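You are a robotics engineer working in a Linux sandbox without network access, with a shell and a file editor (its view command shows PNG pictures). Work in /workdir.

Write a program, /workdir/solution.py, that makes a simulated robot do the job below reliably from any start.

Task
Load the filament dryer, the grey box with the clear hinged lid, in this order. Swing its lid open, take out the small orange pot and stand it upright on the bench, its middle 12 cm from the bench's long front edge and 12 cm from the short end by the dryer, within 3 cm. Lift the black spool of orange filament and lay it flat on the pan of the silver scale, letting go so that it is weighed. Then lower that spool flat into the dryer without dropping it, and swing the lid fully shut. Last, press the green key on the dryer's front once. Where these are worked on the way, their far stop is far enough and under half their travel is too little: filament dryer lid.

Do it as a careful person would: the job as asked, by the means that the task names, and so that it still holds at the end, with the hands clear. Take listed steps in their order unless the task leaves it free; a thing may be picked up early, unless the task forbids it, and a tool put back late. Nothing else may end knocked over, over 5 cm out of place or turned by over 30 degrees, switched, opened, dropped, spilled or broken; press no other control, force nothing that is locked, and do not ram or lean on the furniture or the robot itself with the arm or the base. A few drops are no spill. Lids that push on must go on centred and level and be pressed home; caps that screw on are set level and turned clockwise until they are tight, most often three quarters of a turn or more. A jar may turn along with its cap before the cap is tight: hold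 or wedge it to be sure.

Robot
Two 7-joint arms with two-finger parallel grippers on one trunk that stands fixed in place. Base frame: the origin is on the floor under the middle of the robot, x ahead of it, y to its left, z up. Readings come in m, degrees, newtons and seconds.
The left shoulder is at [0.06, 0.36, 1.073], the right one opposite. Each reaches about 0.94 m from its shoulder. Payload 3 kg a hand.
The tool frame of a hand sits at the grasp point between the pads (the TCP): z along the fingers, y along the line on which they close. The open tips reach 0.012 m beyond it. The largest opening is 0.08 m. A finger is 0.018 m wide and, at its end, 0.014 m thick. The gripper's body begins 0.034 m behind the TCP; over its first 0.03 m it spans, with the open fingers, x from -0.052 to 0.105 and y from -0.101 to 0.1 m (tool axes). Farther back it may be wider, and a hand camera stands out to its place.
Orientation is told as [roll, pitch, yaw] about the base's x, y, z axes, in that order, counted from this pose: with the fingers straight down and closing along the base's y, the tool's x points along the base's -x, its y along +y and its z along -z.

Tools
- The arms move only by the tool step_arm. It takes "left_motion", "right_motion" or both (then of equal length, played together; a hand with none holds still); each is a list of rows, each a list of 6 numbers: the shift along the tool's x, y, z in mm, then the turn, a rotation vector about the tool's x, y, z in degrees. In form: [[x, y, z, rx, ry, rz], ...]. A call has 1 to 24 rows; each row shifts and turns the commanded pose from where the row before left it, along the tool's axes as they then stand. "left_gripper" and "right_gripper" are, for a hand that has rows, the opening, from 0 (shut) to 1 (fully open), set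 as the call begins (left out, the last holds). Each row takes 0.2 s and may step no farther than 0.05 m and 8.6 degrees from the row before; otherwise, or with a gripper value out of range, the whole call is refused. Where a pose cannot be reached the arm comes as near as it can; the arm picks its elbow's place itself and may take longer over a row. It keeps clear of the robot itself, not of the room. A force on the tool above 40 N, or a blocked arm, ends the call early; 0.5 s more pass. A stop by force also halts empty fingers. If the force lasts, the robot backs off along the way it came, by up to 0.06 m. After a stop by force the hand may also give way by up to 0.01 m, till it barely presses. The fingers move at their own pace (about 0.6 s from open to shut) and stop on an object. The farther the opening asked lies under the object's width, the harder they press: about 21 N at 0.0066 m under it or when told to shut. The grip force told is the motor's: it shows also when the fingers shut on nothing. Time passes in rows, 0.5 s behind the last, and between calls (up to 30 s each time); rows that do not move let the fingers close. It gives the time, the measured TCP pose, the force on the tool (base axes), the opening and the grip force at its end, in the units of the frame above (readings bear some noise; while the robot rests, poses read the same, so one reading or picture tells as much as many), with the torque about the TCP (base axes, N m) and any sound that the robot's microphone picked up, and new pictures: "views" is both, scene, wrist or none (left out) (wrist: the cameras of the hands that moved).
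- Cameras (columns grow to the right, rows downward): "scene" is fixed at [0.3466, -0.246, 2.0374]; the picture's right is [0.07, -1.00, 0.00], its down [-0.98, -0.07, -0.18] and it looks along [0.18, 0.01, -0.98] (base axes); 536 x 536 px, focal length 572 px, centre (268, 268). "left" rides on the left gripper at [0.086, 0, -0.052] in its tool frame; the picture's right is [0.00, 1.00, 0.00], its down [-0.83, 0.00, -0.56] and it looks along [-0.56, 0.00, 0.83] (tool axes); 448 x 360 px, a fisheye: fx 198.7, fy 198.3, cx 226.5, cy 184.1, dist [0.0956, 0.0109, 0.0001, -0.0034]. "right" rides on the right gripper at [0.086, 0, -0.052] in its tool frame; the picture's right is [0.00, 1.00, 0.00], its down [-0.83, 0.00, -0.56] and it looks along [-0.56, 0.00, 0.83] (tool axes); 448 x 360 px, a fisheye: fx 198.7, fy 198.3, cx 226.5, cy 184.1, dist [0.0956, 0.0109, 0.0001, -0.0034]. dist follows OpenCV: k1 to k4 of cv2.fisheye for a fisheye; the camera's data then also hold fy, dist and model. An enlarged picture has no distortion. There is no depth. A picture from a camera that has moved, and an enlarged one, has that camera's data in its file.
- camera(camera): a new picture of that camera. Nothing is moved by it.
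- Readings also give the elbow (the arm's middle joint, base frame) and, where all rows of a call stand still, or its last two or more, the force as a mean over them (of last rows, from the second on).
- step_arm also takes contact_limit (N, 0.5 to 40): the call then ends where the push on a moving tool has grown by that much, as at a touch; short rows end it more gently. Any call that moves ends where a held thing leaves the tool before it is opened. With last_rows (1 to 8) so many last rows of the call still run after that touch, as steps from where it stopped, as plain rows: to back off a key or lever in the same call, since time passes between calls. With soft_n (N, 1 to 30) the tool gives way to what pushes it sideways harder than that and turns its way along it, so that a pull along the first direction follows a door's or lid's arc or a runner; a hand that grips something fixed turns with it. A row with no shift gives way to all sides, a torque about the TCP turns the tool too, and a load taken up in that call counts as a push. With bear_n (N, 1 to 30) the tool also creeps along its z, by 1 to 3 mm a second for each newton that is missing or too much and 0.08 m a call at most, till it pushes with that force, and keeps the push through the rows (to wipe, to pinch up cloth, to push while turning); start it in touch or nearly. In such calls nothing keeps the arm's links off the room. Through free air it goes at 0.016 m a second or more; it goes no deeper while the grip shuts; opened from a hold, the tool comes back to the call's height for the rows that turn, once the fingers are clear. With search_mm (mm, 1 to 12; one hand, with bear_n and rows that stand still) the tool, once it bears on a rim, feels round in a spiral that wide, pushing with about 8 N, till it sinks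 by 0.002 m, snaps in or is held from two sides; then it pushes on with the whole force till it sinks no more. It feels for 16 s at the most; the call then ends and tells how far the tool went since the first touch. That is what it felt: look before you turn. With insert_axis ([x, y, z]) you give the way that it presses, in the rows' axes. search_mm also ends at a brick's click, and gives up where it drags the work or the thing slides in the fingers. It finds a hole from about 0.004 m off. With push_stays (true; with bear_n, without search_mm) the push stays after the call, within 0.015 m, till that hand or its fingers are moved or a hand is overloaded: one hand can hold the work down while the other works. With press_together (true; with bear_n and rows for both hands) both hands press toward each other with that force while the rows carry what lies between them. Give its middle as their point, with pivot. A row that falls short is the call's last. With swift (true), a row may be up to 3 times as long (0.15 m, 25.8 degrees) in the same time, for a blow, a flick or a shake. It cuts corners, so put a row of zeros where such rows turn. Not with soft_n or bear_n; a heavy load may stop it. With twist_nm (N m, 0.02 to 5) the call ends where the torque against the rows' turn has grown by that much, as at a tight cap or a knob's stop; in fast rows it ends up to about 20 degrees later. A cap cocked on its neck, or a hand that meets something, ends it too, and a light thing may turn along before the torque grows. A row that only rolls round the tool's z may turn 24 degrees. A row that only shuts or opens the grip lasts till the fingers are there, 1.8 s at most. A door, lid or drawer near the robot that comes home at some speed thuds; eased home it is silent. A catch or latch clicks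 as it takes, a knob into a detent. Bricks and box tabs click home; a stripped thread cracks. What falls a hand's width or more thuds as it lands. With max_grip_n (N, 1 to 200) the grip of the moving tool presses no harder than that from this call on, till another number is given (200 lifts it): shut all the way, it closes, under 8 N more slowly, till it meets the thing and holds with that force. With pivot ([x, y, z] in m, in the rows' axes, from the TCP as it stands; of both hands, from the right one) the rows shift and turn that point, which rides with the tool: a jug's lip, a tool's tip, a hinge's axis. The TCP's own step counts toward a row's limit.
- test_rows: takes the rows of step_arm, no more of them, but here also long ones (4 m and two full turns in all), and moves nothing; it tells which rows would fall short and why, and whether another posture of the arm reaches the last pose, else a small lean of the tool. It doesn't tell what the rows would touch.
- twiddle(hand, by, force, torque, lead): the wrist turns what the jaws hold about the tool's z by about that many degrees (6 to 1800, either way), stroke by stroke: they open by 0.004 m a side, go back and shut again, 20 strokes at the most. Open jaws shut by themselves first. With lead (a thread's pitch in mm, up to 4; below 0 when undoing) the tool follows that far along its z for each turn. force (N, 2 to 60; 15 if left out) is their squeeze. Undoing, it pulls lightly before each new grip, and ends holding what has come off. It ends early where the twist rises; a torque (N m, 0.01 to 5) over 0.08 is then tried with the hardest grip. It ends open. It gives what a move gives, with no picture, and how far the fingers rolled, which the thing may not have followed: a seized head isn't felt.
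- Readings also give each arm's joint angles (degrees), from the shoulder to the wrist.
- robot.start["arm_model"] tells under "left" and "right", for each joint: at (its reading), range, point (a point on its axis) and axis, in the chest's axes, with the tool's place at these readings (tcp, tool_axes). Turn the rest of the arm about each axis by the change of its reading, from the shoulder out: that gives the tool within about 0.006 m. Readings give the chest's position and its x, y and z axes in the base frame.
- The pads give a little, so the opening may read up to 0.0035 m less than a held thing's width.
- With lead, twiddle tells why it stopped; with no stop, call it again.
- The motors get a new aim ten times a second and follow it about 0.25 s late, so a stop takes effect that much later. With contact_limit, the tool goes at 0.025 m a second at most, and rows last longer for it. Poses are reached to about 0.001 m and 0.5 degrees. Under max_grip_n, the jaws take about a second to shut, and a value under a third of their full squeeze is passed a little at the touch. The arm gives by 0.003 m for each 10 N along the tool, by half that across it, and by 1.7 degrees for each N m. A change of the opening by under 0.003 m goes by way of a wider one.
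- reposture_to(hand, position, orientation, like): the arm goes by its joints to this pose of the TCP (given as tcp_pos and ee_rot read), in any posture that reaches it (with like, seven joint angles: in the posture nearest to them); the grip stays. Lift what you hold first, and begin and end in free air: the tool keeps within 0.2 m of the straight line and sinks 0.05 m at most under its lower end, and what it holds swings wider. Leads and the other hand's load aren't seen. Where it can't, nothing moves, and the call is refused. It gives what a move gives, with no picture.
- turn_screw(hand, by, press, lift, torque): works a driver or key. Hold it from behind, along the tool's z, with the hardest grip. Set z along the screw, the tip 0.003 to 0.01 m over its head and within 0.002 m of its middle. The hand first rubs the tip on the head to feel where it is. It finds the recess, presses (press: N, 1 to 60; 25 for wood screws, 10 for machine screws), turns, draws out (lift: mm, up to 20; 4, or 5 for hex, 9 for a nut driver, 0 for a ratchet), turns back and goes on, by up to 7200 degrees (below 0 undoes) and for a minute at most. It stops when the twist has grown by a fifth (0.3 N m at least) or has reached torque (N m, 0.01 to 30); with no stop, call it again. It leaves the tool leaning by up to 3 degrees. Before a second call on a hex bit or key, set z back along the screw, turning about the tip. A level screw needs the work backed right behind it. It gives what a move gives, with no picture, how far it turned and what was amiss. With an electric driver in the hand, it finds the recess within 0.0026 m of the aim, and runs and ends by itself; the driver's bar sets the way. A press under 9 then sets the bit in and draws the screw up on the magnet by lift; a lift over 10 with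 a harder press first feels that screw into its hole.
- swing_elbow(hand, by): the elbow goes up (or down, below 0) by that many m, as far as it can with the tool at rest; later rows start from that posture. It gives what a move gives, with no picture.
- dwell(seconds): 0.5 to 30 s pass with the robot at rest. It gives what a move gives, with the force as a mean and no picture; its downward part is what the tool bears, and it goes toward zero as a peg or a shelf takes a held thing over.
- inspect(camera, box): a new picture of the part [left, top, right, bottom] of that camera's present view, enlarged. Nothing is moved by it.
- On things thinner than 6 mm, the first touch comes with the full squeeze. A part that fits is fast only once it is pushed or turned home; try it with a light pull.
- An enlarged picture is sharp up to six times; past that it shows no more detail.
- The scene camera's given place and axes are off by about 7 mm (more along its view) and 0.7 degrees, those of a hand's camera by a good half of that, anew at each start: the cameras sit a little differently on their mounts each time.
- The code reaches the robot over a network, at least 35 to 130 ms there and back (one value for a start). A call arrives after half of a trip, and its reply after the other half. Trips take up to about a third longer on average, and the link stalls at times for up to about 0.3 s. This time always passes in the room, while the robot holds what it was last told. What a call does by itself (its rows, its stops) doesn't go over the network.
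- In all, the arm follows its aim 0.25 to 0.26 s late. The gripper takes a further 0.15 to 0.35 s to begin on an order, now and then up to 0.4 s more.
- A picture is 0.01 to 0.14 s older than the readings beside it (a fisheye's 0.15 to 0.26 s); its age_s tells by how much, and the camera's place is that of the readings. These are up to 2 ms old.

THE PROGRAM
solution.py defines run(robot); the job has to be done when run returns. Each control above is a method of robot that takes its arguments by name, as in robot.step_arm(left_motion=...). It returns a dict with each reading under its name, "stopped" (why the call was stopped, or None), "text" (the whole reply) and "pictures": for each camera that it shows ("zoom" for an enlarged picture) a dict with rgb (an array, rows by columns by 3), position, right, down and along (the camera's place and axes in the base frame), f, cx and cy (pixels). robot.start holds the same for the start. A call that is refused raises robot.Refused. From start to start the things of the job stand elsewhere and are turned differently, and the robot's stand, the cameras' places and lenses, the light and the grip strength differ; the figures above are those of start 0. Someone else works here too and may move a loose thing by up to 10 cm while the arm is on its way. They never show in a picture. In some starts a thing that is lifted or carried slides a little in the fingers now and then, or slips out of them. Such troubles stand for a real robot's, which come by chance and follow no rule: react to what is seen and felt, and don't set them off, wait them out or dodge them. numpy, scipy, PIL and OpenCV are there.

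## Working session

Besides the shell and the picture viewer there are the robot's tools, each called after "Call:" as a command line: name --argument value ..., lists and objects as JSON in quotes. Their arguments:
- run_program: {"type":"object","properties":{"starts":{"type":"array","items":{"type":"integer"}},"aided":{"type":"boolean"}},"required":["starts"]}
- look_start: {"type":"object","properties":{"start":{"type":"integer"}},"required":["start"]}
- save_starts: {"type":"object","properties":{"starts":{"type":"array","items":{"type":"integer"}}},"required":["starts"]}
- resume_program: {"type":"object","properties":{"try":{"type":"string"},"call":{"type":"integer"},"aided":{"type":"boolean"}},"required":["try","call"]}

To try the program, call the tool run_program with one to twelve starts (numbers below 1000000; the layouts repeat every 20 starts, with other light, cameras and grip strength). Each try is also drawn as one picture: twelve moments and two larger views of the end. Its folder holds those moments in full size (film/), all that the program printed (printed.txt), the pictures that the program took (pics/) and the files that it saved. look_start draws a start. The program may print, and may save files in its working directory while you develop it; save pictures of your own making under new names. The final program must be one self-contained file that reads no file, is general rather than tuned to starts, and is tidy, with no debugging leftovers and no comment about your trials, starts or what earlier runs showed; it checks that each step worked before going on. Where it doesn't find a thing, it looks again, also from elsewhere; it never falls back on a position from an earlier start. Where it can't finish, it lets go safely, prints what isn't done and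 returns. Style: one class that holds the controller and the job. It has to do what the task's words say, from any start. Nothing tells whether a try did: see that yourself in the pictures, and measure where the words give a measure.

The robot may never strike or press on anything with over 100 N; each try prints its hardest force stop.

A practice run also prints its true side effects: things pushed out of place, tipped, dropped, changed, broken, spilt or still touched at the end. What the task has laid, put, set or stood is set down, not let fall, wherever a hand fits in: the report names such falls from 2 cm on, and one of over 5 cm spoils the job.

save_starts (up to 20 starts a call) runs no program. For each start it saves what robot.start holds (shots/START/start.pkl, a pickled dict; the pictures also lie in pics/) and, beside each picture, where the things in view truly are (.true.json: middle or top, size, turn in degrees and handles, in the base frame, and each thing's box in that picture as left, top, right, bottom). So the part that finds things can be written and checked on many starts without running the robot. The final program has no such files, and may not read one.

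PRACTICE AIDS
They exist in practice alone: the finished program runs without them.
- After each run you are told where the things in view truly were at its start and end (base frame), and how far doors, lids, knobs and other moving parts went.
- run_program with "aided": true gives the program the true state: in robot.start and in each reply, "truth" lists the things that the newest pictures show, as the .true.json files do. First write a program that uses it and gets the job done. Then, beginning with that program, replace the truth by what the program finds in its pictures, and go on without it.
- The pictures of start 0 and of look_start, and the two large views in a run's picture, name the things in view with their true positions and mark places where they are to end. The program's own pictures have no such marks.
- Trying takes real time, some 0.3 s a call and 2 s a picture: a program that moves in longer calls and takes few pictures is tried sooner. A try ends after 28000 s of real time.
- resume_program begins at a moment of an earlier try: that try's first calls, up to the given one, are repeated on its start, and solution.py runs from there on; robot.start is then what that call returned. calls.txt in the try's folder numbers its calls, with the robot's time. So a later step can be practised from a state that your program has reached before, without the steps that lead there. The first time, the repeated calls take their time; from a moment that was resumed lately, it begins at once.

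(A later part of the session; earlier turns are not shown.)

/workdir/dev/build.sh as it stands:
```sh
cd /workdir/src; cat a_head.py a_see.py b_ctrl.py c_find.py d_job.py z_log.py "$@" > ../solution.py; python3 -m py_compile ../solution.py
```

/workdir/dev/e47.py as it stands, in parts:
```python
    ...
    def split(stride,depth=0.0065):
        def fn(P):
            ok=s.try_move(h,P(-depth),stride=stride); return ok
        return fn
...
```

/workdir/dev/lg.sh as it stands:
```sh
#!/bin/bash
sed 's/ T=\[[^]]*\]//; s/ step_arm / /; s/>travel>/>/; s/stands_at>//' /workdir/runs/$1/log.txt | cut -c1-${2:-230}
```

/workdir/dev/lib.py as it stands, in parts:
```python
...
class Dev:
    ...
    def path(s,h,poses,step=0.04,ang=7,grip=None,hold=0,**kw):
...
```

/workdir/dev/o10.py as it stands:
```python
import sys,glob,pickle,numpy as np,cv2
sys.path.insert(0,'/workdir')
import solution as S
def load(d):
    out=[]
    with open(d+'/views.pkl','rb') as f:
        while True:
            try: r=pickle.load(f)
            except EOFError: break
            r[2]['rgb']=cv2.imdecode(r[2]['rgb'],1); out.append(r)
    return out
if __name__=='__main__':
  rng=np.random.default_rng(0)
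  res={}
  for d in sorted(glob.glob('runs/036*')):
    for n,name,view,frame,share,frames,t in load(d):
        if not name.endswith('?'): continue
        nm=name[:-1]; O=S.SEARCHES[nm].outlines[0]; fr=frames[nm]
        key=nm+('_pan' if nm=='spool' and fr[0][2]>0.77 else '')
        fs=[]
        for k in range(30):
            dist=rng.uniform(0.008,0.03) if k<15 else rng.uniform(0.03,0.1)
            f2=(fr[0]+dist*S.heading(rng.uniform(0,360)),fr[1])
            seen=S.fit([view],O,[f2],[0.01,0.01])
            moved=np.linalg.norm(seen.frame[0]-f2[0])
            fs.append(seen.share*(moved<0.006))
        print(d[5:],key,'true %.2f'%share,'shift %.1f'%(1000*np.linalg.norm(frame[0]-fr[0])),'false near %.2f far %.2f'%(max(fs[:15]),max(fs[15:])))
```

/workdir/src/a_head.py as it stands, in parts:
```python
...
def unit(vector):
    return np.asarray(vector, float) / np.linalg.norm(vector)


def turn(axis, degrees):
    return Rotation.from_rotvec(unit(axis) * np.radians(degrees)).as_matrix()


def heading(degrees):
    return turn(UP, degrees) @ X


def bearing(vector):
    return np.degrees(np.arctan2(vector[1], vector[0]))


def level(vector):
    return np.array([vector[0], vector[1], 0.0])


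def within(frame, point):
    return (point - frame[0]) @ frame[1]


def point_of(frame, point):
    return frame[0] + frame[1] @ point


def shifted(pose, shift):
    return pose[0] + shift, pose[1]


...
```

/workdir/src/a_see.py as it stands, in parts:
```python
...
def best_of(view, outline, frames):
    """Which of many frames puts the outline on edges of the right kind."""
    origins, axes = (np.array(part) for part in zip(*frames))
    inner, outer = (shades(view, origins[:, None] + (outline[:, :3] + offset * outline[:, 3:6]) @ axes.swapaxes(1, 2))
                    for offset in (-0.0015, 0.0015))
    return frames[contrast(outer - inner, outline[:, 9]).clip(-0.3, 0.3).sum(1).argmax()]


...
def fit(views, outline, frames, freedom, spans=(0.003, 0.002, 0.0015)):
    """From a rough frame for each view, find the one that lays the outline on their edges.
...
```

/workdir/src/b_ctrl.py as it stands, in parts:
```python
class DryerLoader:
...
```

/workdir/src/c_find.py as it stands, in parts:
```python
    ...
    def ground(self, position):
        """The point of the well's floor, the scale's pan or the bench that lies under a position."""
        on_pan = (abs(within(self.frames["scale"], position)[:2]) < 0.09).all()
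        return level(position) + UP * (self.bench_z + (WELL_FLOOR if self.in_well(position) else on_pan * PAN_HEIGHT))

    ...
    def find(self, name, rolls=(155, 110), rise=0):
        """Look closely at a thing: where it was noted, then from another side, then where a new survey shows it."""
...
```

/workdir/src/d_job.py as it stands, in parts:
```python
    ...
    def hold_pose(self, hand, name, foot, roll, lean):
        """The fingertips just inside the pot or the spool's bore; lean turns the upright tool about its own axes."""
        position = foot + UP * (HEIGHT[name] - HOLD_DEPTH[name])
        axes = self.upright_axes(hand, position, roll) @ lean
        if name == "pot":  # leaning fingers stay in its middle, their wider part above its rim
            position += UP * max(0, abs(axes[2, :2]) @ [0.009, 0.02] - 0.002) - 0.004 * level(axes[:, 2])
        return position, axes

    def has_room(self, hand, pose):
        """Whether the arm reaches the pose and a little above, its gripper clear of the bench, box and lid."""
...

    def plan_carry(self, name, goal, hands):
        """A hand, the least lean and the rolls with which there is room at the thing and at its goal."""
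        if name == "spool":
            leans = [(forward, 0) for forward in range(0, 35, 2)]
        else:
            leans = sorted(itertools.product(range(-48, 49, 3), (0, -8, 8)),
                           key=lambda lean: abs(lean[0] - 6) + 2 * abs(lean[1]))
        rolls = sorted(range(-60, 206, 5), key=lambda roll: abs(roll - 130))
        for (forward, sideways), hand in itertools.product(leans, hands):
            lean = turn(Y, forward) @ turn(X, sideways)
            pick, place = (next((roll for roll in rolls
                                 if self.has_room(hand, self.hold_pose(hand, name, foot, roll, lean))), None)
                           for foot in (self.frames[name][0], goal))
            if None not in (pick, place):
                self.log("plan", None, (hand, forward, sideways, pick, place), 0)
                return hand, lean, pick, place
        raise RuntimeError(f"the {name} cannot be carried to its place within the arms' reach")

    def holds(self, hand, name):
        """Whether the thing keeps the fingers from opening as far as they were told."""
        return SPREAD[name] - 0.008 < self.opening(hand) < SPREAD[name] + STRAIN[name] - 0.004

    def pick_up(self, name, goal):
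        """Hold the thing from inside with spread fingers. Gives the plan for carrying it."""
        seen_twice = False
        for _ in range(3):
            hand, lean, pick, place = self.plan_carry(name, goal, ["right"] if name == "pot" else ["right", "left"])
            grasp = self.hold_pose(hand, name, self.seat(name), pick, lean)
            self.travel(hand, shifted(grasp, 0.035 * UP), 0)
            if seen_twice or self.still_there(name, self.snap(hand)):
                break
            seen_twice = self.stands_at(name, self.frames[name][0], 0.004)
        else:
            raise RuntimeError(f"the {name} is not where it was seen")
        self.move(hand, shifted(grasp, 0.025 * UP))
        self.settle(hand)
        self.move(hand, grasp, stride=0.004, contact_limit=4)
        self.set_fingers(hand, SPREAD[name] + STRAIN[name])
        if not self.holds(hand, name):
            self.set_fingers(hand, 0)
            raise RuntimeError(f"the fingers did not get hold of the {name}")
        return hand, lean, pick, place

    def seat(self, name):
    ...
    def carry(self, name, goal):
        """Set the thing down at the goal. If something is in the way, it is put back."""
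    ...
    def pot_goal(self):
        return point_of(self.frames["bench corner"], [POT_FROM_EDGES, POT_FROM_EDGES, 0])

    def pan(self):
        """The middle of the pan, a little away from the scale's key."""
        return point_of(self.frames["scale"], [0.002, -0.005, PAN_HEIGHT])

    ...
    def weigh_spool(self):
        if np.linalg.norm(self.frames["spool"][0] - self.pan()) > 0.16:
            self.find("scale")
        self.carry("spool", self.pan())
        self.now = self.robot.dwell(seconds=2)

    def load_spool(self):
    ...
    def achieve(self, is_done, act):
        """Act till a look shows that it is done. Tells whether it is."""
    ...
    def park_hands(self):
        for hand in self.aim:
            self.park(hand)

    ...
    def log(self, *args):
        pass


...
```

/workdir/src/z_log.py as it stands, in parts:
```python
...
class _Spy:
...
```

```bash
cd /workdir; dev/lg.sh 048_start1 420 | tail -22; grep -h -E 'pick_up>set_fingers' runs/048*/log.txt | sed 's/.* F=/F=/; s/ T=\[[^]]*\]//; s/ q=.*//' | tr '\n' ';'; grep -h 'pot?' runs/048*/log.txt | awk '{printf "%s ", $NF}'
```

```text
169 stand_pot>carry>let_go r t=395.9 p=[0.4087, -0.0283, 0.8527] F=[-0.7, -0.5, 0.2] w=0.0/20.5 q=[-10, 19, 52, 142, -73, 31, -69] 
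170 pot_stands>find>glide r t=399.1 p=[0.3843, -0.0177, 0.9909] F=[0.4, -0.6, -0.5] w=0.0793/0.0 q=[11, -10, 38, 141, -2, 44, -151] 
171 pot_stands>find>zoom inspect
    # pot [0.4128, -0.0292, 0.76] yaw 0.00 err [-0.2, -0.2, 0.0] tilt 0 share 1.00
    # plan ('right', 36, 0, 130, 185) true None share 0.00
172 carry>pick_up>glide r t=403.5 p=[0.4113, -0.0291, 0.8563] F=[0.9, 0.1, 0.6] w=0.0/23.0 q=[-60, -34, 109, 150, -31, 0, -85] 
173 carry>pick_up>park>glide r t=407.4 p=[0.4807, -0.4025, 1.1504] F=[-0.2, -0.2, 0.7] w=0.0/23.3 q=[-5, -24, -1, 132, 0, 72, -120] 
174 carry>pick_up>glide r t=411.8 p=[0.4111, -0.0311, 0.8553] F=[-0.2, -0.4, 0.5] w=0.0/22.8 q=[-60, -34, 109, 151, -30, -1, -85] 
175 carry>pick_up>snap camera
    # pot? [0.4108, -0.0292, 0.76] yaw 0.00 err [-2.2, -0.2, 0.0] tilt 0 share 0.20
176 carry>pick_up r t=412.6 p=[0.4112, -0.0314, 0.8453] F=[0.6, -0.1, 0.5] w=0.0/22.8 q=[-62, -36, 112, 150, -30, -2, -84] 
177 carry>pick_up>settle r t=413.6 p=[0.4102, -0.0283, 0.8455] F=[-0.6, -0.2, 0.4] w=0.0/22.2 q=[-61, -37, 111, 150, -30, -2, -84] 
178 carry>pick_up r t=415.5 p=[0.4099, -0.0279, 0.8194] F=[-0.2, -0.4, 0.5] w=0.0/22.3 q=[-65, -41, 116, 149, -29, -5, -82] 
179 carry>pick_up>set_fingers r t=421.7 p=[0.4095, -0.0268, 0.821] F=[0.4, -0.2, 4.9] w=0.0354/0.0 q=[-65, -41, 116, 149, -29, -4, -82] 
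180 carry r t=423.4 p=[0.4096, -0.0277, 0.8794] F=[-0.1, -0.7, -0.3] w=0.0353/0.1 q=[-54, -31, 103, 151, -32, 4, -86] 
181 carry r t=429.0 p=[0.7766, -0.264, 0.9415] F=[0.5, -0.3, 0.1] w=0.0353/0.0 q=[-164, -47, 159, 70, -144, -33, -31] ['right hand out of reach, approached as far as the arm can: row 20 (row 20: joint 1, 6 at its end (1 is at the shoulder); short by 0.013 m and 1.0 degrees)']
182 carry r t=429.7 p=[0.7766, -0.2651, 0.9426] F=[-0.2, -0.3, -0.2] w=0.0354/0.1 q=[-164, -47, 159, 69, -143, -33, -31] ['right hand out of reach, approached as far as the arm can: row 1 (row 1: joint 1, 6 at its end (1 is at the shoulder); short by 0.012 m and 1.0 degrees)']
183 carry>let_go r t=435.1 p=[0.7777, -0.2651, 0.8712] F=[0.1, 0.1, 0.1] w=0.0354/0.1 q=[-158, -54, 146, 77, -114, -30, -55] 
184 carry>let_go r t=438.1 p=[0.777, -0.2656, 0.8396] F=[-0.4, 0.7, 1.3] w=0.0354/0.0 q=[-158, -56, 146, 79, -106, -29, -63] ["stopped in row 12 (right hand): the force on the tool changed by as much as was asked; the commanded pose now lies on the row's line, as far along as the tool got"]
185 carry>let_go>set_fingers r t=439.9 p=[0.7769, -0.2657, 0.8397] F=[0.0, 0.4, -0.2] w=0.0001/19.6 q=[-158, -56, 146, 79, -106, -29, -63] 
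186 carry>let_go r t=441.1 p=[0.7769, -0.2655, 0.8735] F=[0.4, -0.3, -0.7] w=0.0001/19.9 q=[-154, -55, 141, 78, -108, -33, -58] 
187 get_clear r t=443.2 p=[0.7545, -0.27, 0.9057] F=[0.2, -0.7, -0.5] w=0.0001/19.8 q=[-152, -47, 140, 87, -109, -32, -61] 
F=[0.4, 0.0, 4.0] w=0.0357/0.0;F=[0.1, -1.6, 1.9] w=0.0342/0.0;F=[0.6, 1.2, -0.3] w=0.0356/0.0;F=[-0.3, -0.1, 4.4] w=0.035/0.1;F=[0.1, -0.5, 5.6] w=0.0336/0.0;F=[-0.8, 0.4, -0.6] w=0.0344/0.1;F=[0.4, -0.2, 4.9] w=0.0354/0.0;F=[0.4, 0.2, -0.4] w=0.036/0.0;F=[-0.3, -0.2, 3.4] w=0.0356/0.1;F=[0.5, -0.1, 3.2] w=0.0364/0.1;F=[0.4, 0.5, 4.3] w=0.0365/0.0;F=[0.3, -0.6, 5.7] w=0.0356/0.0;F=[-1.2, -0.8, 2.8] w=0.0362/0.0;F=[0.7, 0.3, 3.8] w=0.0371/0.0;F=[-0.3, 0.9, 2.3] w=0.0369/0.0;F=[0.5, -0.9, 2.7] w=0.0362/0.1;F=[0.3, 0.9, 2.5] w=0.0344/0.1;F=[0.3, 0.2, 3.7] w=0.0344/0.1;F=[-0.4, 0.5, -0.9] w=0.0345/0.0;F=[-0.5, -0.3, -0.5] w=0.0345/0.0;F=[-0.3, -0.5, 2.5] w=0.0351/0.0;F=[-0.3, 0.4, 4.3] w=0.0363/0.0;F=[0.2, -0.5, 2.9] w=0.0363/0.1;F=[0.6, -1.1, 1.6] w=0.0331/0.0;F=[0.4, -0.7, -0.1] w=0.0338/0.0;F=[-1.4, -0.1, 0.5] w=0.0331/0.0;F=[-0.3, -0.3, -1.3] w=0.0334/0.0;F=[-0.2, 0.3, 2.6] w=0.0334/0.1;F=[0.3, 0.4, 3.3] w=0.0339/0.1;F=[0.5, 0.1, -0.1] w=0.0341/0.2;F=[-0.1, -0.7, 0.4] w=0.0332/0.0;F=[0.0, 0.2, 2.9] w=0.0348/0.0;F=[-0.4, -0.1, 0.1] w=0.0348/0.1;F=[-0.4, -0.2, 0.6] w=0.0348/0.0;F=[0.4, 0.7, 3.3] w=0.0332/0.1;F=[-0.3, 1.4, 3.5] w=0.0349/0.1;F=[0.9, -0.1, 2.8] w=0.0345/0.0;F=[0.7, -1.4, 5.6] w=0.0338/0.0;F=[0.2, 1.0, 1.7] w=0.0346/0.1;0.20 0.45 0.20 0.20 0.20 6.36 0.00 0.20 0.00 0.57 0.20 0.28 0.20 0.45 0.40 0.45 0.20 0.28 0.00 0.20 0.57 0.20 0.20 0.20 0.28 0.20 0.20 0.28 0.00 0.20 0.00 0.20 0.20 5.41 0.28 0.20 0.28 0.20 0.28 0.20 0.20 
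```

```bash
cd /workdir; cat > dev/o16.py <<'EOF'
import sys,pickle,glob,json; sys.path.insert(0,'/workdir')
import numpy as np, solution as S
class R: pass
r=R(); r.start=pickle.load(open(sorted(glob.glob('shots/*/start.pkl'))[0],'rb'))
P=[]
for d in sorted(glob.glob('shots/*'),key=lambda x:int(x.split('/')[-1]) if x.split('/')[-1].isdigit() else 0):
    T={}
    for f in glob.glob(d+'/**/*.true.json',recursive=True):
        j=json.load(open(f)); j=j if isinstance(j,list) else j.get('things',j)
        for t in j: T[t['name']]=t
    if 'part-used orange filament spool' not in T: continue
    sp=np.array(T['part-used orange filament spool']['centre']); c=np.array(T['filament dryer lid']['centre'])+[0.0042,-0.0042,0]
    s=S.DryerLoader(r); s.bench_z=0.76; s.lid_angle=84.5; s.log=lambda *a:None
    s.frames['dryer']=np.array([*c[:2],0.76]),S.turn(S.UP,45); s.frames['scale']=np.array([c[0]-0.086,c[1]+0.397,0.76]),S.turn(S.UP,45)
    row=''
    for a in [None]+list(range(0,360,30)):
        p=np.array([*sp[:2],0.76])+(0 if a is None else 0.1*S.heading(a))
        y=S.within(s.frames['dryer'],p)[1]
        if y>0.76-0.09 or np.linalg.norm(p-s.frames['scale'][0])<0.19: row+='   .    '; continue
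        s.frames['spool']=p,np.eye(3)
        try:
            h,lean,pk,q=s.plan_carry('spool',s.pan(),['right','left']); row+='%s%2d/%3d '%(h[0],np.degrees(np.arccos(lean[2,2])),pk)
        except RuntimeError: row+='   --   '
    print(d[6:].ljust(3),sp[:2],row)
EOF
timeout 550 python3 dev/o16.py | head -22
```

```text
0   [0.543 0.109] r 0/130 r 0/130 r 0/130 r 0/130    .       .       .       .    r 0/130 r 0/130 r 0/130 r 0/130 r 0/130 
1   [0.62 0.18] r 9/130 r17/165 l21/130 l21/130    .       .       .       .    r 9/130 r 9/130 r 9/130 r 9/130 r 9/130 
2   [0.633 0.22 ] r 9/130 l21/130 l21/130    .       .       .       .       .       .    r 9/130 r 9/130 r 9/130 r15/160 
3   [0.667 0.3  ]    .    l21/130 l21/130    .       .       .       .       .       .    r 9/130 r 9/145 l21/130 l21/130 
4   [0.601 0.157] r 0/130 r 8/155 r15/155 r14/180    .       .       .       .    r 0/130 r 0/130 r 0/130 r 0/130 r 0/130 
5   [0.708 0.274] l21/130 l21/130 l21/130 l21/130    .       .       .       .    r 9/130 r 9/130 r14/155 l21/130 l21/130 
6   [0.584 0.157] r 9/130 r 9/130 r12/150    .       .       .       .       .       .    r 9/130 r 9/130 r 9/130 r 9/130 
7   [0.529 0.109] r 9/130 r 9/130 r 9/130    .       .       .       .       .       .    r 9/130 r 9/130 r 9/130 r 9/130 
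8   [0.637 0.216] r 9/130 l21/130 l21/130    .       .       .       .       .       .    r 9/130 r 9/130 r 9/130 r15/160 
9   [0.705 0.214] r21/165    --      --      .       .       .       .       .       .    r 1/130 r 1/130 r15/165    --   
10  [0.682 0.198] r12/160 l21/130 l21/130 l21/130    .       .       .       .    r 9/130 r 9/130 r 9/130    .    l21/130 
11  [0.565 0.172]    .    r 1/150 r 9/160    .       .       .       .       .       .    r 0/130 r 0/130 r 0/130 r 0/130 
12  [0.713 0.282] l21/130 l21/130 l21/130    .       .       .       .       .       .    r 9/130 r15/165 l21/130 l21/130 
13  [0.604 0.195] r 9/130 r15/175 l21/130    .       .       .       .       .       .    r 9/130 r 9/130 r 9/130 r 9/130 
14  [0.758 0.337] l21/130 l21/130 l21/130    .       .       .       .       .       .    l21/130 l21/130 l21/130 l21/130 
15  [0.604 0.206] r 0/130 l15/130 l15/130    .       .       .       .       .       .    r 0/130 r 0/130 r 0/130 r 6/140 
16  [0.552 0.143] r 9/130 r 9/130 r 9/130    .       .       .       .       .       .    r 9/130 r 9/130 r 9/130 r 9/130 
17  [0.59  0.161] r 9/130 r 9/130 r14/155    .       .       .       .       .       .    r 9/130 r 9/130 r 9/130 r 9/130 
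18  [0.53  0.088] r 9/130 r 9/130 r 9/130 r 9/130    .       .       .       .    r 9/130 r 9/130 r 9/130 r 9/130 r 9/130 
19  [0.74  0.267] l21/130 l21/130 l21/130 l21/130    .       .       .       .    r 9/150 r 9/160 r20/170 l21/130 l21/130 
```

```bash
cd /workdir; python3 - <<'EOF'
p='src/d_job.py'; s=open(p).read()
old=s[s.index("    def plan_carry"):s.index("    def holds")]
s=s.replace(old,'''    def plan_carry(self, name, goal):
        """A hand, the least lean and the rolls with which there is room at the thing and at its goal, or None."""
        if name == "spool":
            hands, leans = ["right", "left"], [(forward, 0) for forward in range(0, 31, 2)]
        else:
            hands, leans = ["right"], sorted(itertools.product(range(-48, 49, 3), (0, -8, 8)),
                                             key=lambda lean: abs(lean[0] - 6) + 2 * abs(lean[1]))
        rolls = sorted(range(-60, 206, 5), key=lambda roll: abs(roll - 130))
        for (forward, sideways), hand in itertools.product(leans, hands):
            lean = turn(Y, forward) @ turn(X, sideways)
            pick, place = (next((roll for roll in rolls
                                 if self.has_room(hand, self.hold_pose(hand, name, foot, roll, lean))), None)
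                           for foot in (self.frames[name][0], goal))
            if None not in (pick, place):
                self.log("plan", None, (hand, forward, sideways, pick, place), 0)
                return hand, lean, pick, place
        return None

''')
s=s.replace('''            hand, lean, pick, place = self.plan_carry(name, goal, ["right"] if name == "pot" else ["right", "left"])
''','''            plan = self.plan_carry(name, goal)
            if not plan:
                raise RuntimeError(f"the {name} cannot be carried to its place within one arm's reach")
            hand, lean, pick, _ = plan
''')
s=s.replace('''            raise RuntimeError(f"the fingers did not get hold of the {name}")
        return hand, lean, pick, place
''','''            raise RuntimeError(f"the fingers did not get hold of the {name}")
        return plan
''')
s=s.replace('''        self.carry("spool", self.pan())
        self.now = self.robot.dwell(seconds=2)
''','''        if self.plan_carry("spool", self.pan()):
            self.carry("spool", self.pan())
            self.now = self.robot.dwell(seconds=2)
        else:  # no one hand reaches both places: bring it nearer along the bench's front edge
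            self.carry("spool", self.pot_goal() + 0.3 * unit(level(self.frames["spool"][0] - self.pot_goal())))
''')
open(p,'w').write(s)
EOF
grep -h 'plan' runs/03[3-6]*/log.txt | awk '{print $3,$4}' | sort | uniq -c
cat > dev/e51.py <<'EOF'


def run(robot):
    s=DryerLoader(_Spy(robot))
    assert s.achieve(s.knows_the_bench,s.look_round)
    s.lid_angle=84
    s.find('spool')
    k=int(abs(robot.start['right_tcp_pos'][0])*1e4+abs(robot.start['left_tcp_pos'][1])*1e4)
    s.carry('spool',s.ground(s.frames['spool'][0]+0.1*heading(30+k%25)))
    s.park_hands()
    s.frames['spool']=shifted(s.frames['spool'],-0.1*heading(40))
    s.run()
EOF
bash dev/build.sh ../dev/e51.py
```

```text
      3 ('left', 20,
      2 ('left', 22,
     15 ('right', -24,
      3 ('right', 0,
      1 ('right', 10,
      1 ('right', 12,
     12 ('right', 16,
      1 ('right', 18,
      1 ('right', 22,
     34 ('right', 6,
      5 ('right', 8,
      3 ('right', 9,
```

Call:
run_program --starts '[49,34]' --aided true

```text
start 49: the program ran to its end; ended at 464 s after 204 calls; force stops 0; side effects: none; picture: runs/049_start49/film.png
truly, at the start (base frame, m): filament dryer lid middle [0.901, -0.505, 0.879], turned to -0.0 degrees (shut 0.0, open 100.0); printed desiccant pot middle [0.877, -0.481, 0.824], turned -135.0 degrees; bench front strip top [1.004, 0.481, 0.76], turned -135.0 degrees; part-used orange filament spool middle [0.705, 0.214, 0.792], turned -162.0 degrees; kitchen scale pan top [0.819, -0.112, 0.778], turned -135.0 degrees; filament dryer well top [0.905, -0.509, 0.794], turned -135.0 degrees
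truly, at the end (base frame, m): filament dryer lid middle [0.901, -0.505, 0.879], turned to -0.0 degrees (shut 0.0, open 100.0); printed desiccant pot middle [0.419, -0.101, 0.79], turned -99.0 degrees; bench front strip top [1.004, 0.481, 0.76], turned -135.0 degrees; part-used orange filament spool middle [0.902, -0.51, 0.826], turned 176.0 degrees; kitchen scale pan top [0.819, -0.112, 0.778], turned -135.0 degrees; filament dryer well top [0.905, -0.509, 0.794], turned -135.0 degrees; filament dryer key middle [0.752, -0.457, 0.823], slid to -0.0 (shut 0.0, open 0.003); cleaning cloth middle [0.587, -0.283, 0.763], its own corners [[0.58, -0.175, 0.761], [0.575, -0.179, 0.763], [0.579, -0.181, 0.764], [0.583, -0.182, 0.766]], 27% lying open; marker pen cap middle [0.703, -0.4, 0.769], turned 51.0 degrees
truly, parts that move: filament dryer lid turns from 0 (shut) to 100 (open) degrees: -0 at the start, -0 to 84.1 on the way, -0 at the end; filament dryer key slides from 0 (shut) to 3 (open) mm: -0 at the start, -0 to 3 on the way, -0 at the end; kitchen scale tare button slides from 0 (shut) to 2 (open) mm: -0 at the start, -0 to -0 on the way, -0 at the end
Trouble: it found no way there; nothing moved.
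The dryer is loaded and switched on.

start 34: the program ran to its end; ended at 413 s after 171 calls; force stops 0; side effects: none; picture: runs/049_start34/film.png
truly, at the start (base frame, m): filament dryer lid middle [0.901, -0.434, 0.879], turned to -0.0 degrees (shut 0.0, open 100.0); printed desiccant pot middle [0.877, -0.41, 0.824], turned -135.0 degrees; bench front strip top [1.004, 0.552, 0.76], turned -135.0 degrees; part-used orange filament spool middle [0.758, 0.337, 0.792], turned -112.0 degrees; kitchen scale pan top [0.819, -0.041, 0.778], turned -135.0 degrees; filament dryer well top [0.905, -0.438, 0.794], turned -135.0 degrees
truly, at the end (base frame, m): filament dryer lid middle [0.901, -0.434, 0.879], turned to -0.0 degrees (shut 0.0, open 100.0); printed desiccant pot middle [0.412, -0.028, 0.79], turned -118.0 degrees; bench front strip top [1.004, 0.552, 0.76], turned -135.0 degrees; part-used orange filament spool middle [0.904, -0.437, 0.826], turned -166.0 degrees; kitchen scale pan top [0.819, -0.041, 0.778], turned -135.0 degrees; filament dryer well top [0.905, -0.438, 0.794], turned -135.0 degrees; filament dryer key middle [0.752, -0.387, 0.823], slid to -0.0 (shut 0.0, open 0.003); cleaning cloth middle [0.587, -0.212, 0.763], its own corners [[0.58, -0.104, 0.761], [0.575, -0.109, 0.763], [0.579, -0.111, 0.764], [0.583, -0.111, 0.766]], 27% lying open; marker pen cap middle [0.703, -0.329, 0.769], turned 51.0 degrees
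truly, parts that move: filament dryer lid turns from 0 (shut) to 100 (open) degrees: -0 at the start, -0 to 84 on the way, -0 at the end; filament dryer key slides from 0 (shut) to 3 (open) mm: -0 at the start, -0 to 3 on the way, -0 at the end; kitchen scale tare button slides from 0 (shut) to 2 (open) mm: -0 at the start, -0 to -0 on the way, -0 at the end
The dryer is loaded and switched on.
```

```bash
cd /workdir; python3 dev/sum.py '049*' | cut -c1-900; dev/lg.sh 049_start49 260 | grep -n -E 'reposture|get_clear|shut_lid|lid_is_shut|# lid|# shut|key|display' | head -60
```

```text
049_start34 dryer* .95/1 | bench corner .69 | spool .75/1 .83/1 .89/2 .92/2 .89/1 | plan (left,0,0,130,130) (right,6,0,160,130) (left,22,0,130,160) (left,22,0,130,160) (right,16,0,130,160) | spool? .00/1 .00/1 .28/3 | shut .94 .53 .53 .52 .52 .94 | lid .84 .81 .85 .84 .45 | pot 1.0/1 1.0/1 1.0/1 | pot? .00/1 | scale .87/1 | display 0.99 0.32
      touch [('0.8235', '0.0261/0.0'), ('0.8167', '0.0339/0.0'), ('0.8417', '0.0265/0.1'), ('0.8578', '0.0273/0.1')]
      moved 34 lid_is_open>find_lid>find>zoom nt spool [0.758 0.337 0.792] [0.841 0.393 0.792] 0
      moved 77 pot_stands>stands_at>find>zoom cant pot [ 0.877 -0.41   0.824] [ 0.412 -0.028  0.79 ] 0
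      moved 102 spool_is_on_scale>stands_at>find>zoom nt spool [0.841 0.393 0.792] [ 0.824 -0.045  0.81 ] 0
      moved 126 spool_is_in_dryer>stands_at>find>zoom nt spool [ 0.824 -0.045  0.81 ] [ 0.904 -0.437  0.826] 0
049_start49 dryer* .93/1 | bench corner .69 | spool .76/2 .85/2 .81/2 .85/2 .86/2 .86/1 | plan (left,0,0,130,130) (right,9,0,150,130) (left,0,0,130,130) (right,2,0,130,130) (right,2,0,130,130) (right,18,0,130,170) | spool? .28/3 .20/1 .00/2 .28/3 | shut .94 .59 .61 .64 .57 .61 .94 | lid .94 .92 .30 .28 .94 .93 .69 | pot 1.0/1 1.0/0 1.0/0 | pot? .20/1 | scale .90/1 .88/1 | display 1.0  0.31
      touch [('0.8242', '0.0252/0.1'), ('0.8184', '0.0332/0.1'), ('0.823', '0.0249/0.0'), ('0.8411', '0.0249/0.1'), ('0.8571', '0.024/0.1')]
      moved 38 lid_is_open>find_lid>find>zoom nt spool [0.705 0.214 0.792] [0.767 0.293 0.792] 0
      moved 83 pot_stands>stands_at>find>zoom cant pot [ 0.877 -0.481  0.824] [ 0.419 -0.101  0.79 ] 0
      moved 107 spool_is_on_scale>stands_at>find>zoom nt spool [0.767 0.293 0.792] [0.609 0.125 0.792] 0
      moved 127 spool_is_on_scale>stands_at>find>zoom nt spool [0.609 0.125 0.792] [ 0.825 -0.113  0.81 ] 0
      moved 154 spool_is_in_dryer>stands_at>find>zoom nt spool [ 0.825 -0.113  0.81 ] [ 0.902 -0.51   0.826] 0
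25:18 find>park>reposture reposture_to r t=53.2 p=[0.4802, -0.3995, 1.153] F=[-0.2, 0.1, -0.8] w=0.0796/0.1 q=[-1, -25, -3, 132, -2, 73, -119] 
51:    # shut 0 true None share 0.94
72:    # shut 0 true None share 0.59
75:    # lid 84.13740669566756 true 84.1 share 0.94
83:    # shut 0 true None share 0.61
86:    # lid 84.21231730386906 true 84.1 share 0.92
170:    # shut 0 true None share 0.64
173:    # lid 93.01659569543641 true 84.1 share 0.30
174:    # lid 14.237799567772734 true 84.1 share 0.28
175:134 load_spool>keep_lid_open>get_clear r t=299.9 p=[0.784, -0.4148, 1.1932] F=[0.2, 0.2, 0.7] w=0.08/0.0 q=[4, 17, -4, 87, -29, 55, -56] 
180:    # shut 0 true None share 0.57
183:    # lid 84.07617789263313 true 84.1 share 0.94
203:155 lid_is_shut>find_lid>find>glide r t=346.0 p=[0.7679, -0.4446, 1.0574] F=[-0.1, 0.2, 0.1] w=0.0794/0.0 q=[-14, 17, 7, 109, -32, 22, -125] 
204:156 lid_is_shut>find_lid>find>zoom inspect
207:    # shut 0 true None share 0.61
208:157 lid_is_shut>find_lid>glide r t=350.4 p=[0.7968, -0.4344, 1.1608] F=[-0.6, -0.3, 0.1] w=0.0794/0.1 q=[0, 20, -2, 87, -30, 52, -56] 
209:158 lid_is_shut>find_lid>snap camera
210:    # lid 84.08427018528259 true 84.1 share 0.93
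211:159 shut_lid>reposture reposture_to r t=353.6 p=[0.7322, -0.5116, 1.0224] F=[-0.9, -0.4, 0.0] w=0.0794/0.0 q=[31, 26, -38, 118, -127, 53, -20] 
212:160 shut_lid r t=355.3 p=[0.8365, -0.618, 1.0387] F=[-0.5, 0.0, -0.2] w=0.0408/0.0 q=[14, 44, -36, 88, -126, 36, -21] 
213:161 shut_lid>snap camera
214:    # lid 83.4950989326139 true 84.1 share 0.69
215:162 shut_lid r t=356.5 p=[0.8713, -0.6521, 1.0419] F=[0.3, 0.0, 0.7] w=0.0408/0.1 q=[7, 51, -34, 74, -123, 32, -24] 
216:163 shut_lid>settle r t=357.5 p=[0.8724, -0.6499, 1.0431] F=[0.1, -0.2, 0.1] w=0.0408/0.0 q=[7, 51, -35, 74, -123, 32, -25] 
217:164 shut_lid>settle r t=358.4 p=[0.8714, -0.6507, 1.0419] F=[0.0, 0.4, 0.6] w=0.0408/0.0 q=[7, 51, -34, 74, -123, 32, -24] 
218:165 shut_lid r t=360.2 p=[0.8908, -0.6717, 1.0452] F=[0.5, 1.2, 0.1] w=0.0408/0.0 q=[2, 56, -33, 64, -119, 28, -29] 
219:166 shut_lid>set_fingers r t=364.6 p=[0.8917, -0.6703, 1.046] F=[3.1, 2.7, 0.5] w=0.0028/4.6 q=[2, 56, -33, 64, -118, 28, -30] 
220:167 shut_lid>feel_along r t=368.8 p=[0.8324, -0.6109, 1.0126] F=[-1.6, 1.7, 0.5] w=0.0028/4.0 q=[19, 59, -39, 87, -127, 71, -7] 
221:168 shut_lid>follow_lid>set_fingers r t=370.5 p=[0.8327, -0.611, 1.0123] F=[-0.2, 0.8, -1.0] w=0.0504/0.0 q=[19, 59, -39, 87, -127, 71, -7] 
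222:169 shut_lid>follow_lid>feel_along r t=377.7 p=[0.7938, -0.5439, 1.0451] F=[-0.3, 0.5, -1.4] w=0.0505/0.4 q=[36, 41, -53, 102, -119, 35, -102] 
223:170 shut_lid>follow_lid>feel_along r t=383.0 p=[0.8573, -0.4598, 1.0085] F=[-0.6, 0.0, -0.5] w=0.0505/0.4 q=[34, 50, -46, 88, -102, 38, -122] 
224:171 shut_lid>follow_lid>set_fingers r t=384.8 p=[0.8572, -0.4598, 1.0083] F=[-0.5, 0.2, -1.0] w=0.0205/0.7 q=[34, 50, -46, 88, -102, 37, -122] 
225:172 shut_lid>follow_lid>feel_along r t=386.1 p=[0.8594, -0.4624, 1.0094] F=[-0.2, 0.6, -0.3] w=0.0205/0.8 q=[29, 46, -42, 87, -93, 29, -134] 
226:173 shut_lid>follow_lid>set_fingers r t=387.7 p=[0.8593, -0.4624, 1.0092] F=[-1.1, 0.5, -1.0] w=0.013/0.6 q=[29, 46, -42, 87, -93, 29, -134] 
227:174 shut_lid>follow_lid>feel_along r t=389.6 p=[0.8668, -0.4684, 1.0027] F=[-0.4, 0.1, -1.3] w=0.0129/0.6 q=[12, 41, -24, 85, -62, 24, -174] 
228:175 shut_lid>follow_lid>set_fingers r t=391.4 p=[0.8669, -0.4695, 1.0023] F=[0.1, -0.7, -1.4] w=0.0592/0.1 q=[12, 41, -24, 85, -61, 24, -174] 
229:176 shut_lid>follow_lid>feel_along r t=399.1 p=[0.8147, -0.4181, 0.8733] F=[-1.2, 2.1, -0.3] w=0.0595/0.0 q=[14, 44, -21, 94, -58, 20, -171] 
230:177 shut_lid>follow_lid>feel_along r t=400.5 p=[0.8045, -0.4078, 0.8739] F=[0.7, -0.5, 0.2] w=0.0599/0.0 q=[16, 43, -22, 97, -59, 20, -169] 
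231:178 shut_lid r t=401.4 p=[0.7912, -0.3956, 0.9132] F=[1.3, 0.1, -0.8] w=0.0599/0.0 q=[17, 36, -21, 101, -59, 23, -171] 
232:179 lid_is_shut>find_lid>find>glide r t=406.6 p=[0.7694, -0.4422, 1.0555] F=[0.2, 0.1, 0.6] w=0.0799/0.1 q=[7, 18, -14, 110, -18, 20, -133] 
233:180 lid_is_shut>find_lid>find>zoom inspect
236:    # shut 0 true None share 0.94
247:    # display 1.0 true None share 0.00
248:188 press_key r t=426.0 p=[0.7659, -0.4386, 0.868] F=[0.2, 0.5, 0.4] w=0.0399/0.1 q=[28, 46, -30, 110, 41, -8, 22] 
249:189 press_key>settle r t=427.0 p=[0.7671, -0.44, 0.8687] F=[0.1, -0.7, -0.5] w=0.0399/0.1 q=[29, 46, -31, 110, 41, -7, 22] 
250:190 press_key>settle r t=427.9 p=[0.7686, -0.4412, 0.8675] F=[-0.2, -0.3, -0.1] w=0.0399/0.1 q=[29, 46, -31, 110, 40, -7, 22] 
251:191 press_key>settle r t=428.9 p=[0.7672, -0.4409, 0.8674] F=[0.0, 0.0, -1.5] w=0.0399/0.1 q=[27, 45, -29, 110, 40, -8, 21] 
252:192 press_key r t=430.0 p=[0.7668, -0.4399, 0.8526] F=[0.2, 0.5, 0.9] w=0.0399/0.1 q=[25, 47, -27, 110, 40, -10, 21] 
253:193 press_key r t=431.6 p=[0.7667, -0.44, 0.8437] F=[-0.5, 0.4, 8.3] w=0.0392/0.1 q=[25, 48, -26, 109, 40, -10, 21] ['heard: click']
254:194 press_key r t=432.7 p=[0.7653, -0.4402, 0.8935] F=[0.3, 0.5, -0.2] w=0.0394/0.0 q=[32, 44, -34, 112, 40, -5, 22] 
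263:    # display 0.31481850147247314 true None share 0.00
266:203 park_hands>park>reposture reposture_to r t=463.5 p=[0.48, -0.4003, 1.1535] F=[0.7, -0.6, -0.5] w=0.0394/0.2 q=[-1, -25, -4, 132, -2, 73, -119] 
```

View /workdir/runs/049_start49/film.png

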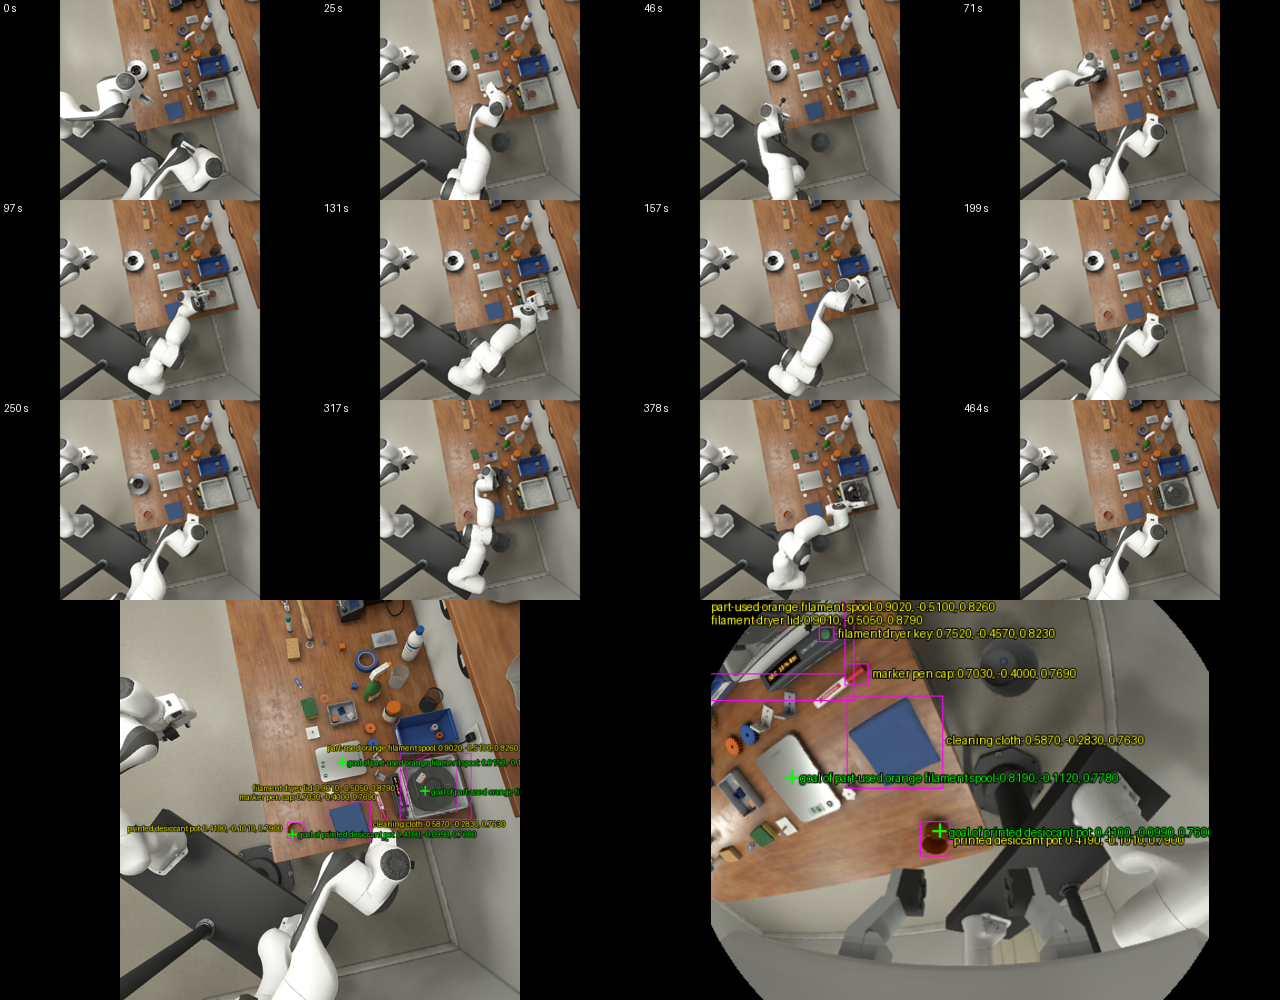

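```bash
cd /workdir; dev/lg.sh 049_start49 330 | sed -n 160,184p; cat > dev/o17.py <<'EOF'
import sys; sys.path.insert(0,'dev')
from o10 import *
R=[r for r in load('runs/049_start49') if r[1]=='lid']
ims=[]
for n,name,view,frame,share,frames,t in R:
    print(n,frame,share,view.get('age_s'))
    if n in (133,) and ims and ims[-1][0]==n: continue
    ims.append((n,view['rgb'][...,::-1]))
cv2.imwrite('dev/o.png',np.hstack([i for n,i in ims[1:4]]))
EOF
python3 dev/o17.py
```

```text
126 spool_is_on_scale>find>glide r t=287.6 p=[0.7235, -0.1189, 1.005] F=[0.1, 0.4, 0.2] w=0.08/0.1 q=[7, 21, 13, 110, -40, 21, -119] 
127 spool_is_on_scale>find>zoom inspect
    # spool [0.8247, -0.1136, 0.7761] yaw 0.00 err [-0.3, -0.6, -1.9] tilt 0 share 0.85
128 spool_is_in_dryer>find>glide r t=289.5 p=[0.7247, -0.1173, 1.0025] F=[0.4, -0.2, 1.1] w=0.08/0.1 q=[7, 22, 13, 110, -40, 21, -118] 
129 spool_is_in_dryer>find>zoom inspect
    # spool [0.8247, -0.1133, 0.7762] yaw 0.00 err [-0.3, -0.3, -1.8] tilt 0 share 0.86
130 load_spool>keep_lid_open>lid_is_open>find_lid>find>glide r t=293.2 p=[0.7709, -0.4412, 1.0567] F=[0.0, -0.4, 0.5] w=0.08/0.1 q=[-12, 18, 5, 109, -31, 22, -125] 
131 load_spool>keep_lid_open>lid_is_open>find_lid>find>zoom inspect
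    # dryer [0.9024, -0.5097, 0.7604] yaw 44.30 err [-2.6, -0.7, 0.4] tilt None share 0.62
    # dryer [0.9045, -0.5105, 0.7604] yaw 44.62 err [-0.5, -1.5, 0.4] tilt None share 0.86
    # shut 0 true None share 0.64
132 load_spool>keep_lid_open>lid_is_open>find_lid>glide r t=297.6 p=[0.7985, -0.4319, 1.1577] F=[0.3, -0.3, -0.8] w=0.08/0.0 q=[2, 20, -4, 87, -29, 51, -56] 
133 load_spool>keep_lid_open>lid_is_open>find_lid>snap camera
    # lid 93.01659569543641 true 84.1 share 0.30
    # lid 14.237799567772734 true 84.1 share 0.28
134 load_spool>keep_lid_open>get_clear r t=299.9 p=[0.784, -0.4148, 1.1932] F=[0.2, 0.2, 0.7] w=0.08/0.0 q=[4, 17, -4, 87, -29, 55, -56] 
135 load_spool>keep_lid_open>lid_is_open>find_lid>find>glide r t=303.6 p=[0.7688, -0.4434, 1.0571] F=[-1.9, -0.4, 0.0] w=0.08/0.1 q=[-11, 17, 4, 109, -30, 22, -126] 
136 load_spool>keep_lid_open>lid_is_open>find_lid>find>zoom inspect
    # dryer [0.9046, -0.5104, 0.7604] yaw 44.83 err [-0.4, -1.4, 0.4] tilt None share 0.62
    # dryer [0.905, -0.5097, 0.7604] yaw 45.07 err [0.0, -0.7, 0.4] tilt None share 0.85
    # shut 0 true None share 0.57
137 load_spool>keep_lid_open>lid_is_open>find_lid>glide r t=308.1 p=[0.7975, -0.4317, 1.1597] F=[0.3, 0.4, -0.7] w=0.08/0.1 q=[3, 20, -5, 87, -28, 52, -56] 
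138 load_spool>keep_lid_open>lid_is_open>find_lid>snap camera
    # lid 84.07617789263313 true 84.1 share 0.94
    # plan ('right', 18, 0, 130, 170) true None share 0.00
58 84.13740669566756 0.9367414981081217 0.201
64 84.21231730386906 0.917076998097617 0.195
133 93.01659569543641 0.30119477256823507 0.203
133 14.237799567772734 0.27776034640800495 0.203
138 84.07617789263313 0.9418179839165932 0.187
158 84.08427018528259 0.9251734893783267 0.196
161 83.4950989326139 0.6926605504587156 0.208
```

View /workdir/dev/o.png

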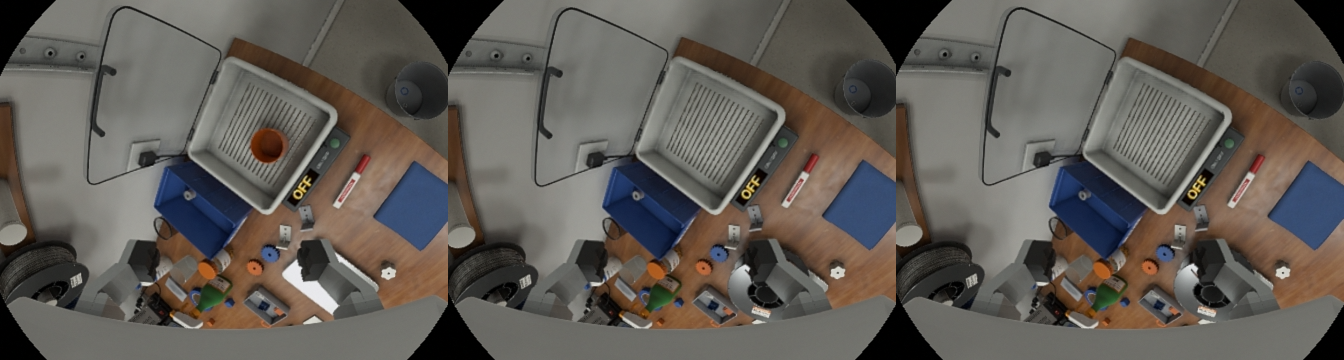

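```bash
cd /workdir; cat > dev/o18.py <<'EOF'
import sys; sys.path.insert(0,'dev')
from o10 import *
import itertools
# error of dryer fits against truth
E={'star':[], 'shut':[], 'open':[]}
for d in sorted(glob.glob('runs/036*')+glob.glob('runs/04[789]*')):
    R=load(d)
    for i,(n,name,view,frame,share,frames,t) in enumerate(R):
        if t is None or name not in('dryer','dryer*'): continue
        c=np.array([*t['top'][:2],0.76])
        if name=='dryer*': k='star'; f=frame
        elif i+1<len(R) and R[i+1][1]=='dryer' and R[i+1][0]==n and any(r[1]=='dryer*' for r in R[:i]):
            k,f=('shut',frame) if share>R[i+1][4] else ('open',R[i+1][3])
        else: continue
        E[k].append([*S.within((c,S.turn(S.UP,45)),f[0])*1000,S.bearing(f[1][:,0])-45])
for k,v in E.items():
    v=np.array(v); print(k,len(v),'mean',v.mean(0).round(2),'sd',v.std(0).round(2),'max',abs(v).max(0).round(2))
EOF
python3 dev/o18.py
```

```text
star 23 mean [-0.09 -0.56  0.16 -0.03] sd [0.41 0.37 0.35 0.2 ] max [1.02 1.21 0.84 0.55]
shut 59 mean [-0.26 -0.53  0.16 -0.01] sd [0.41 0.45 0.39 0.2 ] max [1.12 1.29 0.84 0.57]
open 91 mean [-0.35 -0.06  0.16  0.01] sd [0.45 0.52 0.36 0.21] max [1.49 1.33 0.84 0.49]
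```

```bash
cd /workdir; cat > dev/o19.py <<'EOF'
import sys; sys.path.insert(0,'dev')
from o10 import *
import itertools,time
def lidf(D,a): return S.point_of(D,S.HINGE), D[1]@S.turn(S.X,a)
def old(view,D,angles):
    seen=S.fit([view],S.GASKET,[S.best_of(view,S.GASKET,[lidf(D,a) for a in angles])],[0,0,0,1])
    return np.degrees(np.arctan2(*seen.frame[1][2,1:])),seen.share
def new(view,D,angles):
    ticks=(-0.0025,0,0.0025)
    fr=[(S.point_of(l,[x,y,0]),l[1]) for l in (lidf(D,a) for a in angles) for x,y in itertools.product(ticks,ticks)]
    seen=S.fit([view],S.GASKET,[S.best_of(view,S.GASKET,fr)],[0.003,0.003,0,1,0.005,0.005])
    return np.degrees(np.arctan2(*seen.frame[1][2,1:])),seen.share
rng=np.random.default_rng(0); res={}
for d in sorted(glob.glob('runs/036*')+glob.glob('runs/04[789]*')):
    R=load(d); done=set()
    for i,(n,name,view,frame,share,frames,t) in enumerate(R):
        if name!='lid' or n in done or t is None: continue
        done.add(n); true=t['now']
        near=not any(r[1]=='dryer' and n-r[0]<=2 and r[0]<=n for r in R[:i])
        for k in range(3):
            D=frames['dryer']
            if k: D=(D[0]+np.r_[rng.normal(0,0.001,2),0],S.turn(S.UP,rng.normal(0,0.3))@D[1])
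            for tag,f in(('old',old),('new',new)):
                if near: a,sh=f(view,D,84.5+np.arange(-10,10,0.5)); res.setdefault((tag,'near',k>0),[]).append((a-true,sh)); continue
                hi=f(view,D,np.arange(30,115,0.5)); lo=f(view,D,np.arange(0,30,0.5))
                st='open' if true>40 else 'shut'
                res.setdefault((tag,st+' hi',k>0),[]).append((hi[0]-true,hi[1])); res.setdefault((tag,st+' lo',k>0),[]).append((lo[0]-true,lo[1]))
for k in sorted(res,key=lambda k:(k[1],k[2],k[0])):
    v=np.array(res[k]); print(k,len(v),'|err|',np.percentile(abs(v[:,0]),[50,95,100]).round(1),'share',np.percentile(v[:,1],[0,5,50,95,100]).round(2))
EOF
time timeout 570 python3 dev/o19.py
```

```text
('new', 'near', False) 14 |err| [0.1 0.3 0.4] share [0.75 0.76 0.83 0.9  0.96]
('old', 'near', False) 14 |err| [0.5 0.9 0.9] share [0.45 0.54 0.67 0.88 0.94]
('new', 'near', True) 28 |err| [0.2 0.6 6.8] share [0.62 0.74 0.82 0.9  0.94]
('old', 'near', True) 28 |err| [0.3 1.4 1.7] share [0.3  0.39 0.51 0.73 0.89]
('new', 'open hi', False) 89 |err| [0.1 0.2 0.3] share [0.78 0.79 0.86 0.95 0.96]
('old', 'open hi', False) 89 |err| [0.2 0.5 8.9] share [0.3  0.64 0.81 0.93 0.94]
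('new', 'open hi', True) 178 |err| [0.2 0.5 0.8] share [0.74 0.78 0.85 0.94 0.96]
('old', 'open hi', True) 178 |err| [ 0.3 12.6 54.6] share [0.12 0.21 0.68 0.89 0.92]
('new', 'open lo', False) 89 |err| [81.6 82.6 82.7] share [0.27 0.29 0.38 0.51 0.52]
('old', 'open lo', False) 89 |err| [68.  69.8 70.3] share [0.15 0.18 0.23 0.29 0.32]
('new', 'open lo', True) 178 |err| [81.2 82.6 85.5] share [0.26 0.28 0.38 0.5  0.53]
('old', 'open lo', True) 178 |err| [67.6 71.1 85.4] share [0.14 0.15 0.24 0.29 0.4 ]
('new', 'shut hi', False) 20 |err| [34.2 42.5 43.5] share [0.13 0.15 0.21 0.31 0.33]
('old', 'shut hi', False) 20 |err| [30.2 32.2 40.5] share [0.08 0.09 0.16 0.23 0.23]
('new', 'shut hi', True) 40 |err| [30.5 45.1 46.5] share [0.12 0.14 0.22 0.32 0.36]
('old', 'shut hi', True) 40 |err| [30.5 96.8 98.9] share [0.06 0.07 0.16 0.23 0.27]
('new', 'shut lo', False) 20 |err| [0.3 0.5 0.5] share [0.5  0.52 0.55 0.62 0.63]
('old', 'shut lo', False) 20 |err| [0.2 0.7 0.7] share [0.25 0.3  0.35 0.43 0.47]
('new', 'shut lo', True) 40 |err| [0.3 0.5 0.6] share [0.5  0.52 0.55 0.62 0.64]
('old', 'shut lo', True) 40 |err| [ 0.8 15.4 15.7] share [0.17 0.22 0.34 0.55 0.62]
real	1m30.227s
user	1m32.190s
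sys	0m4.216s
```

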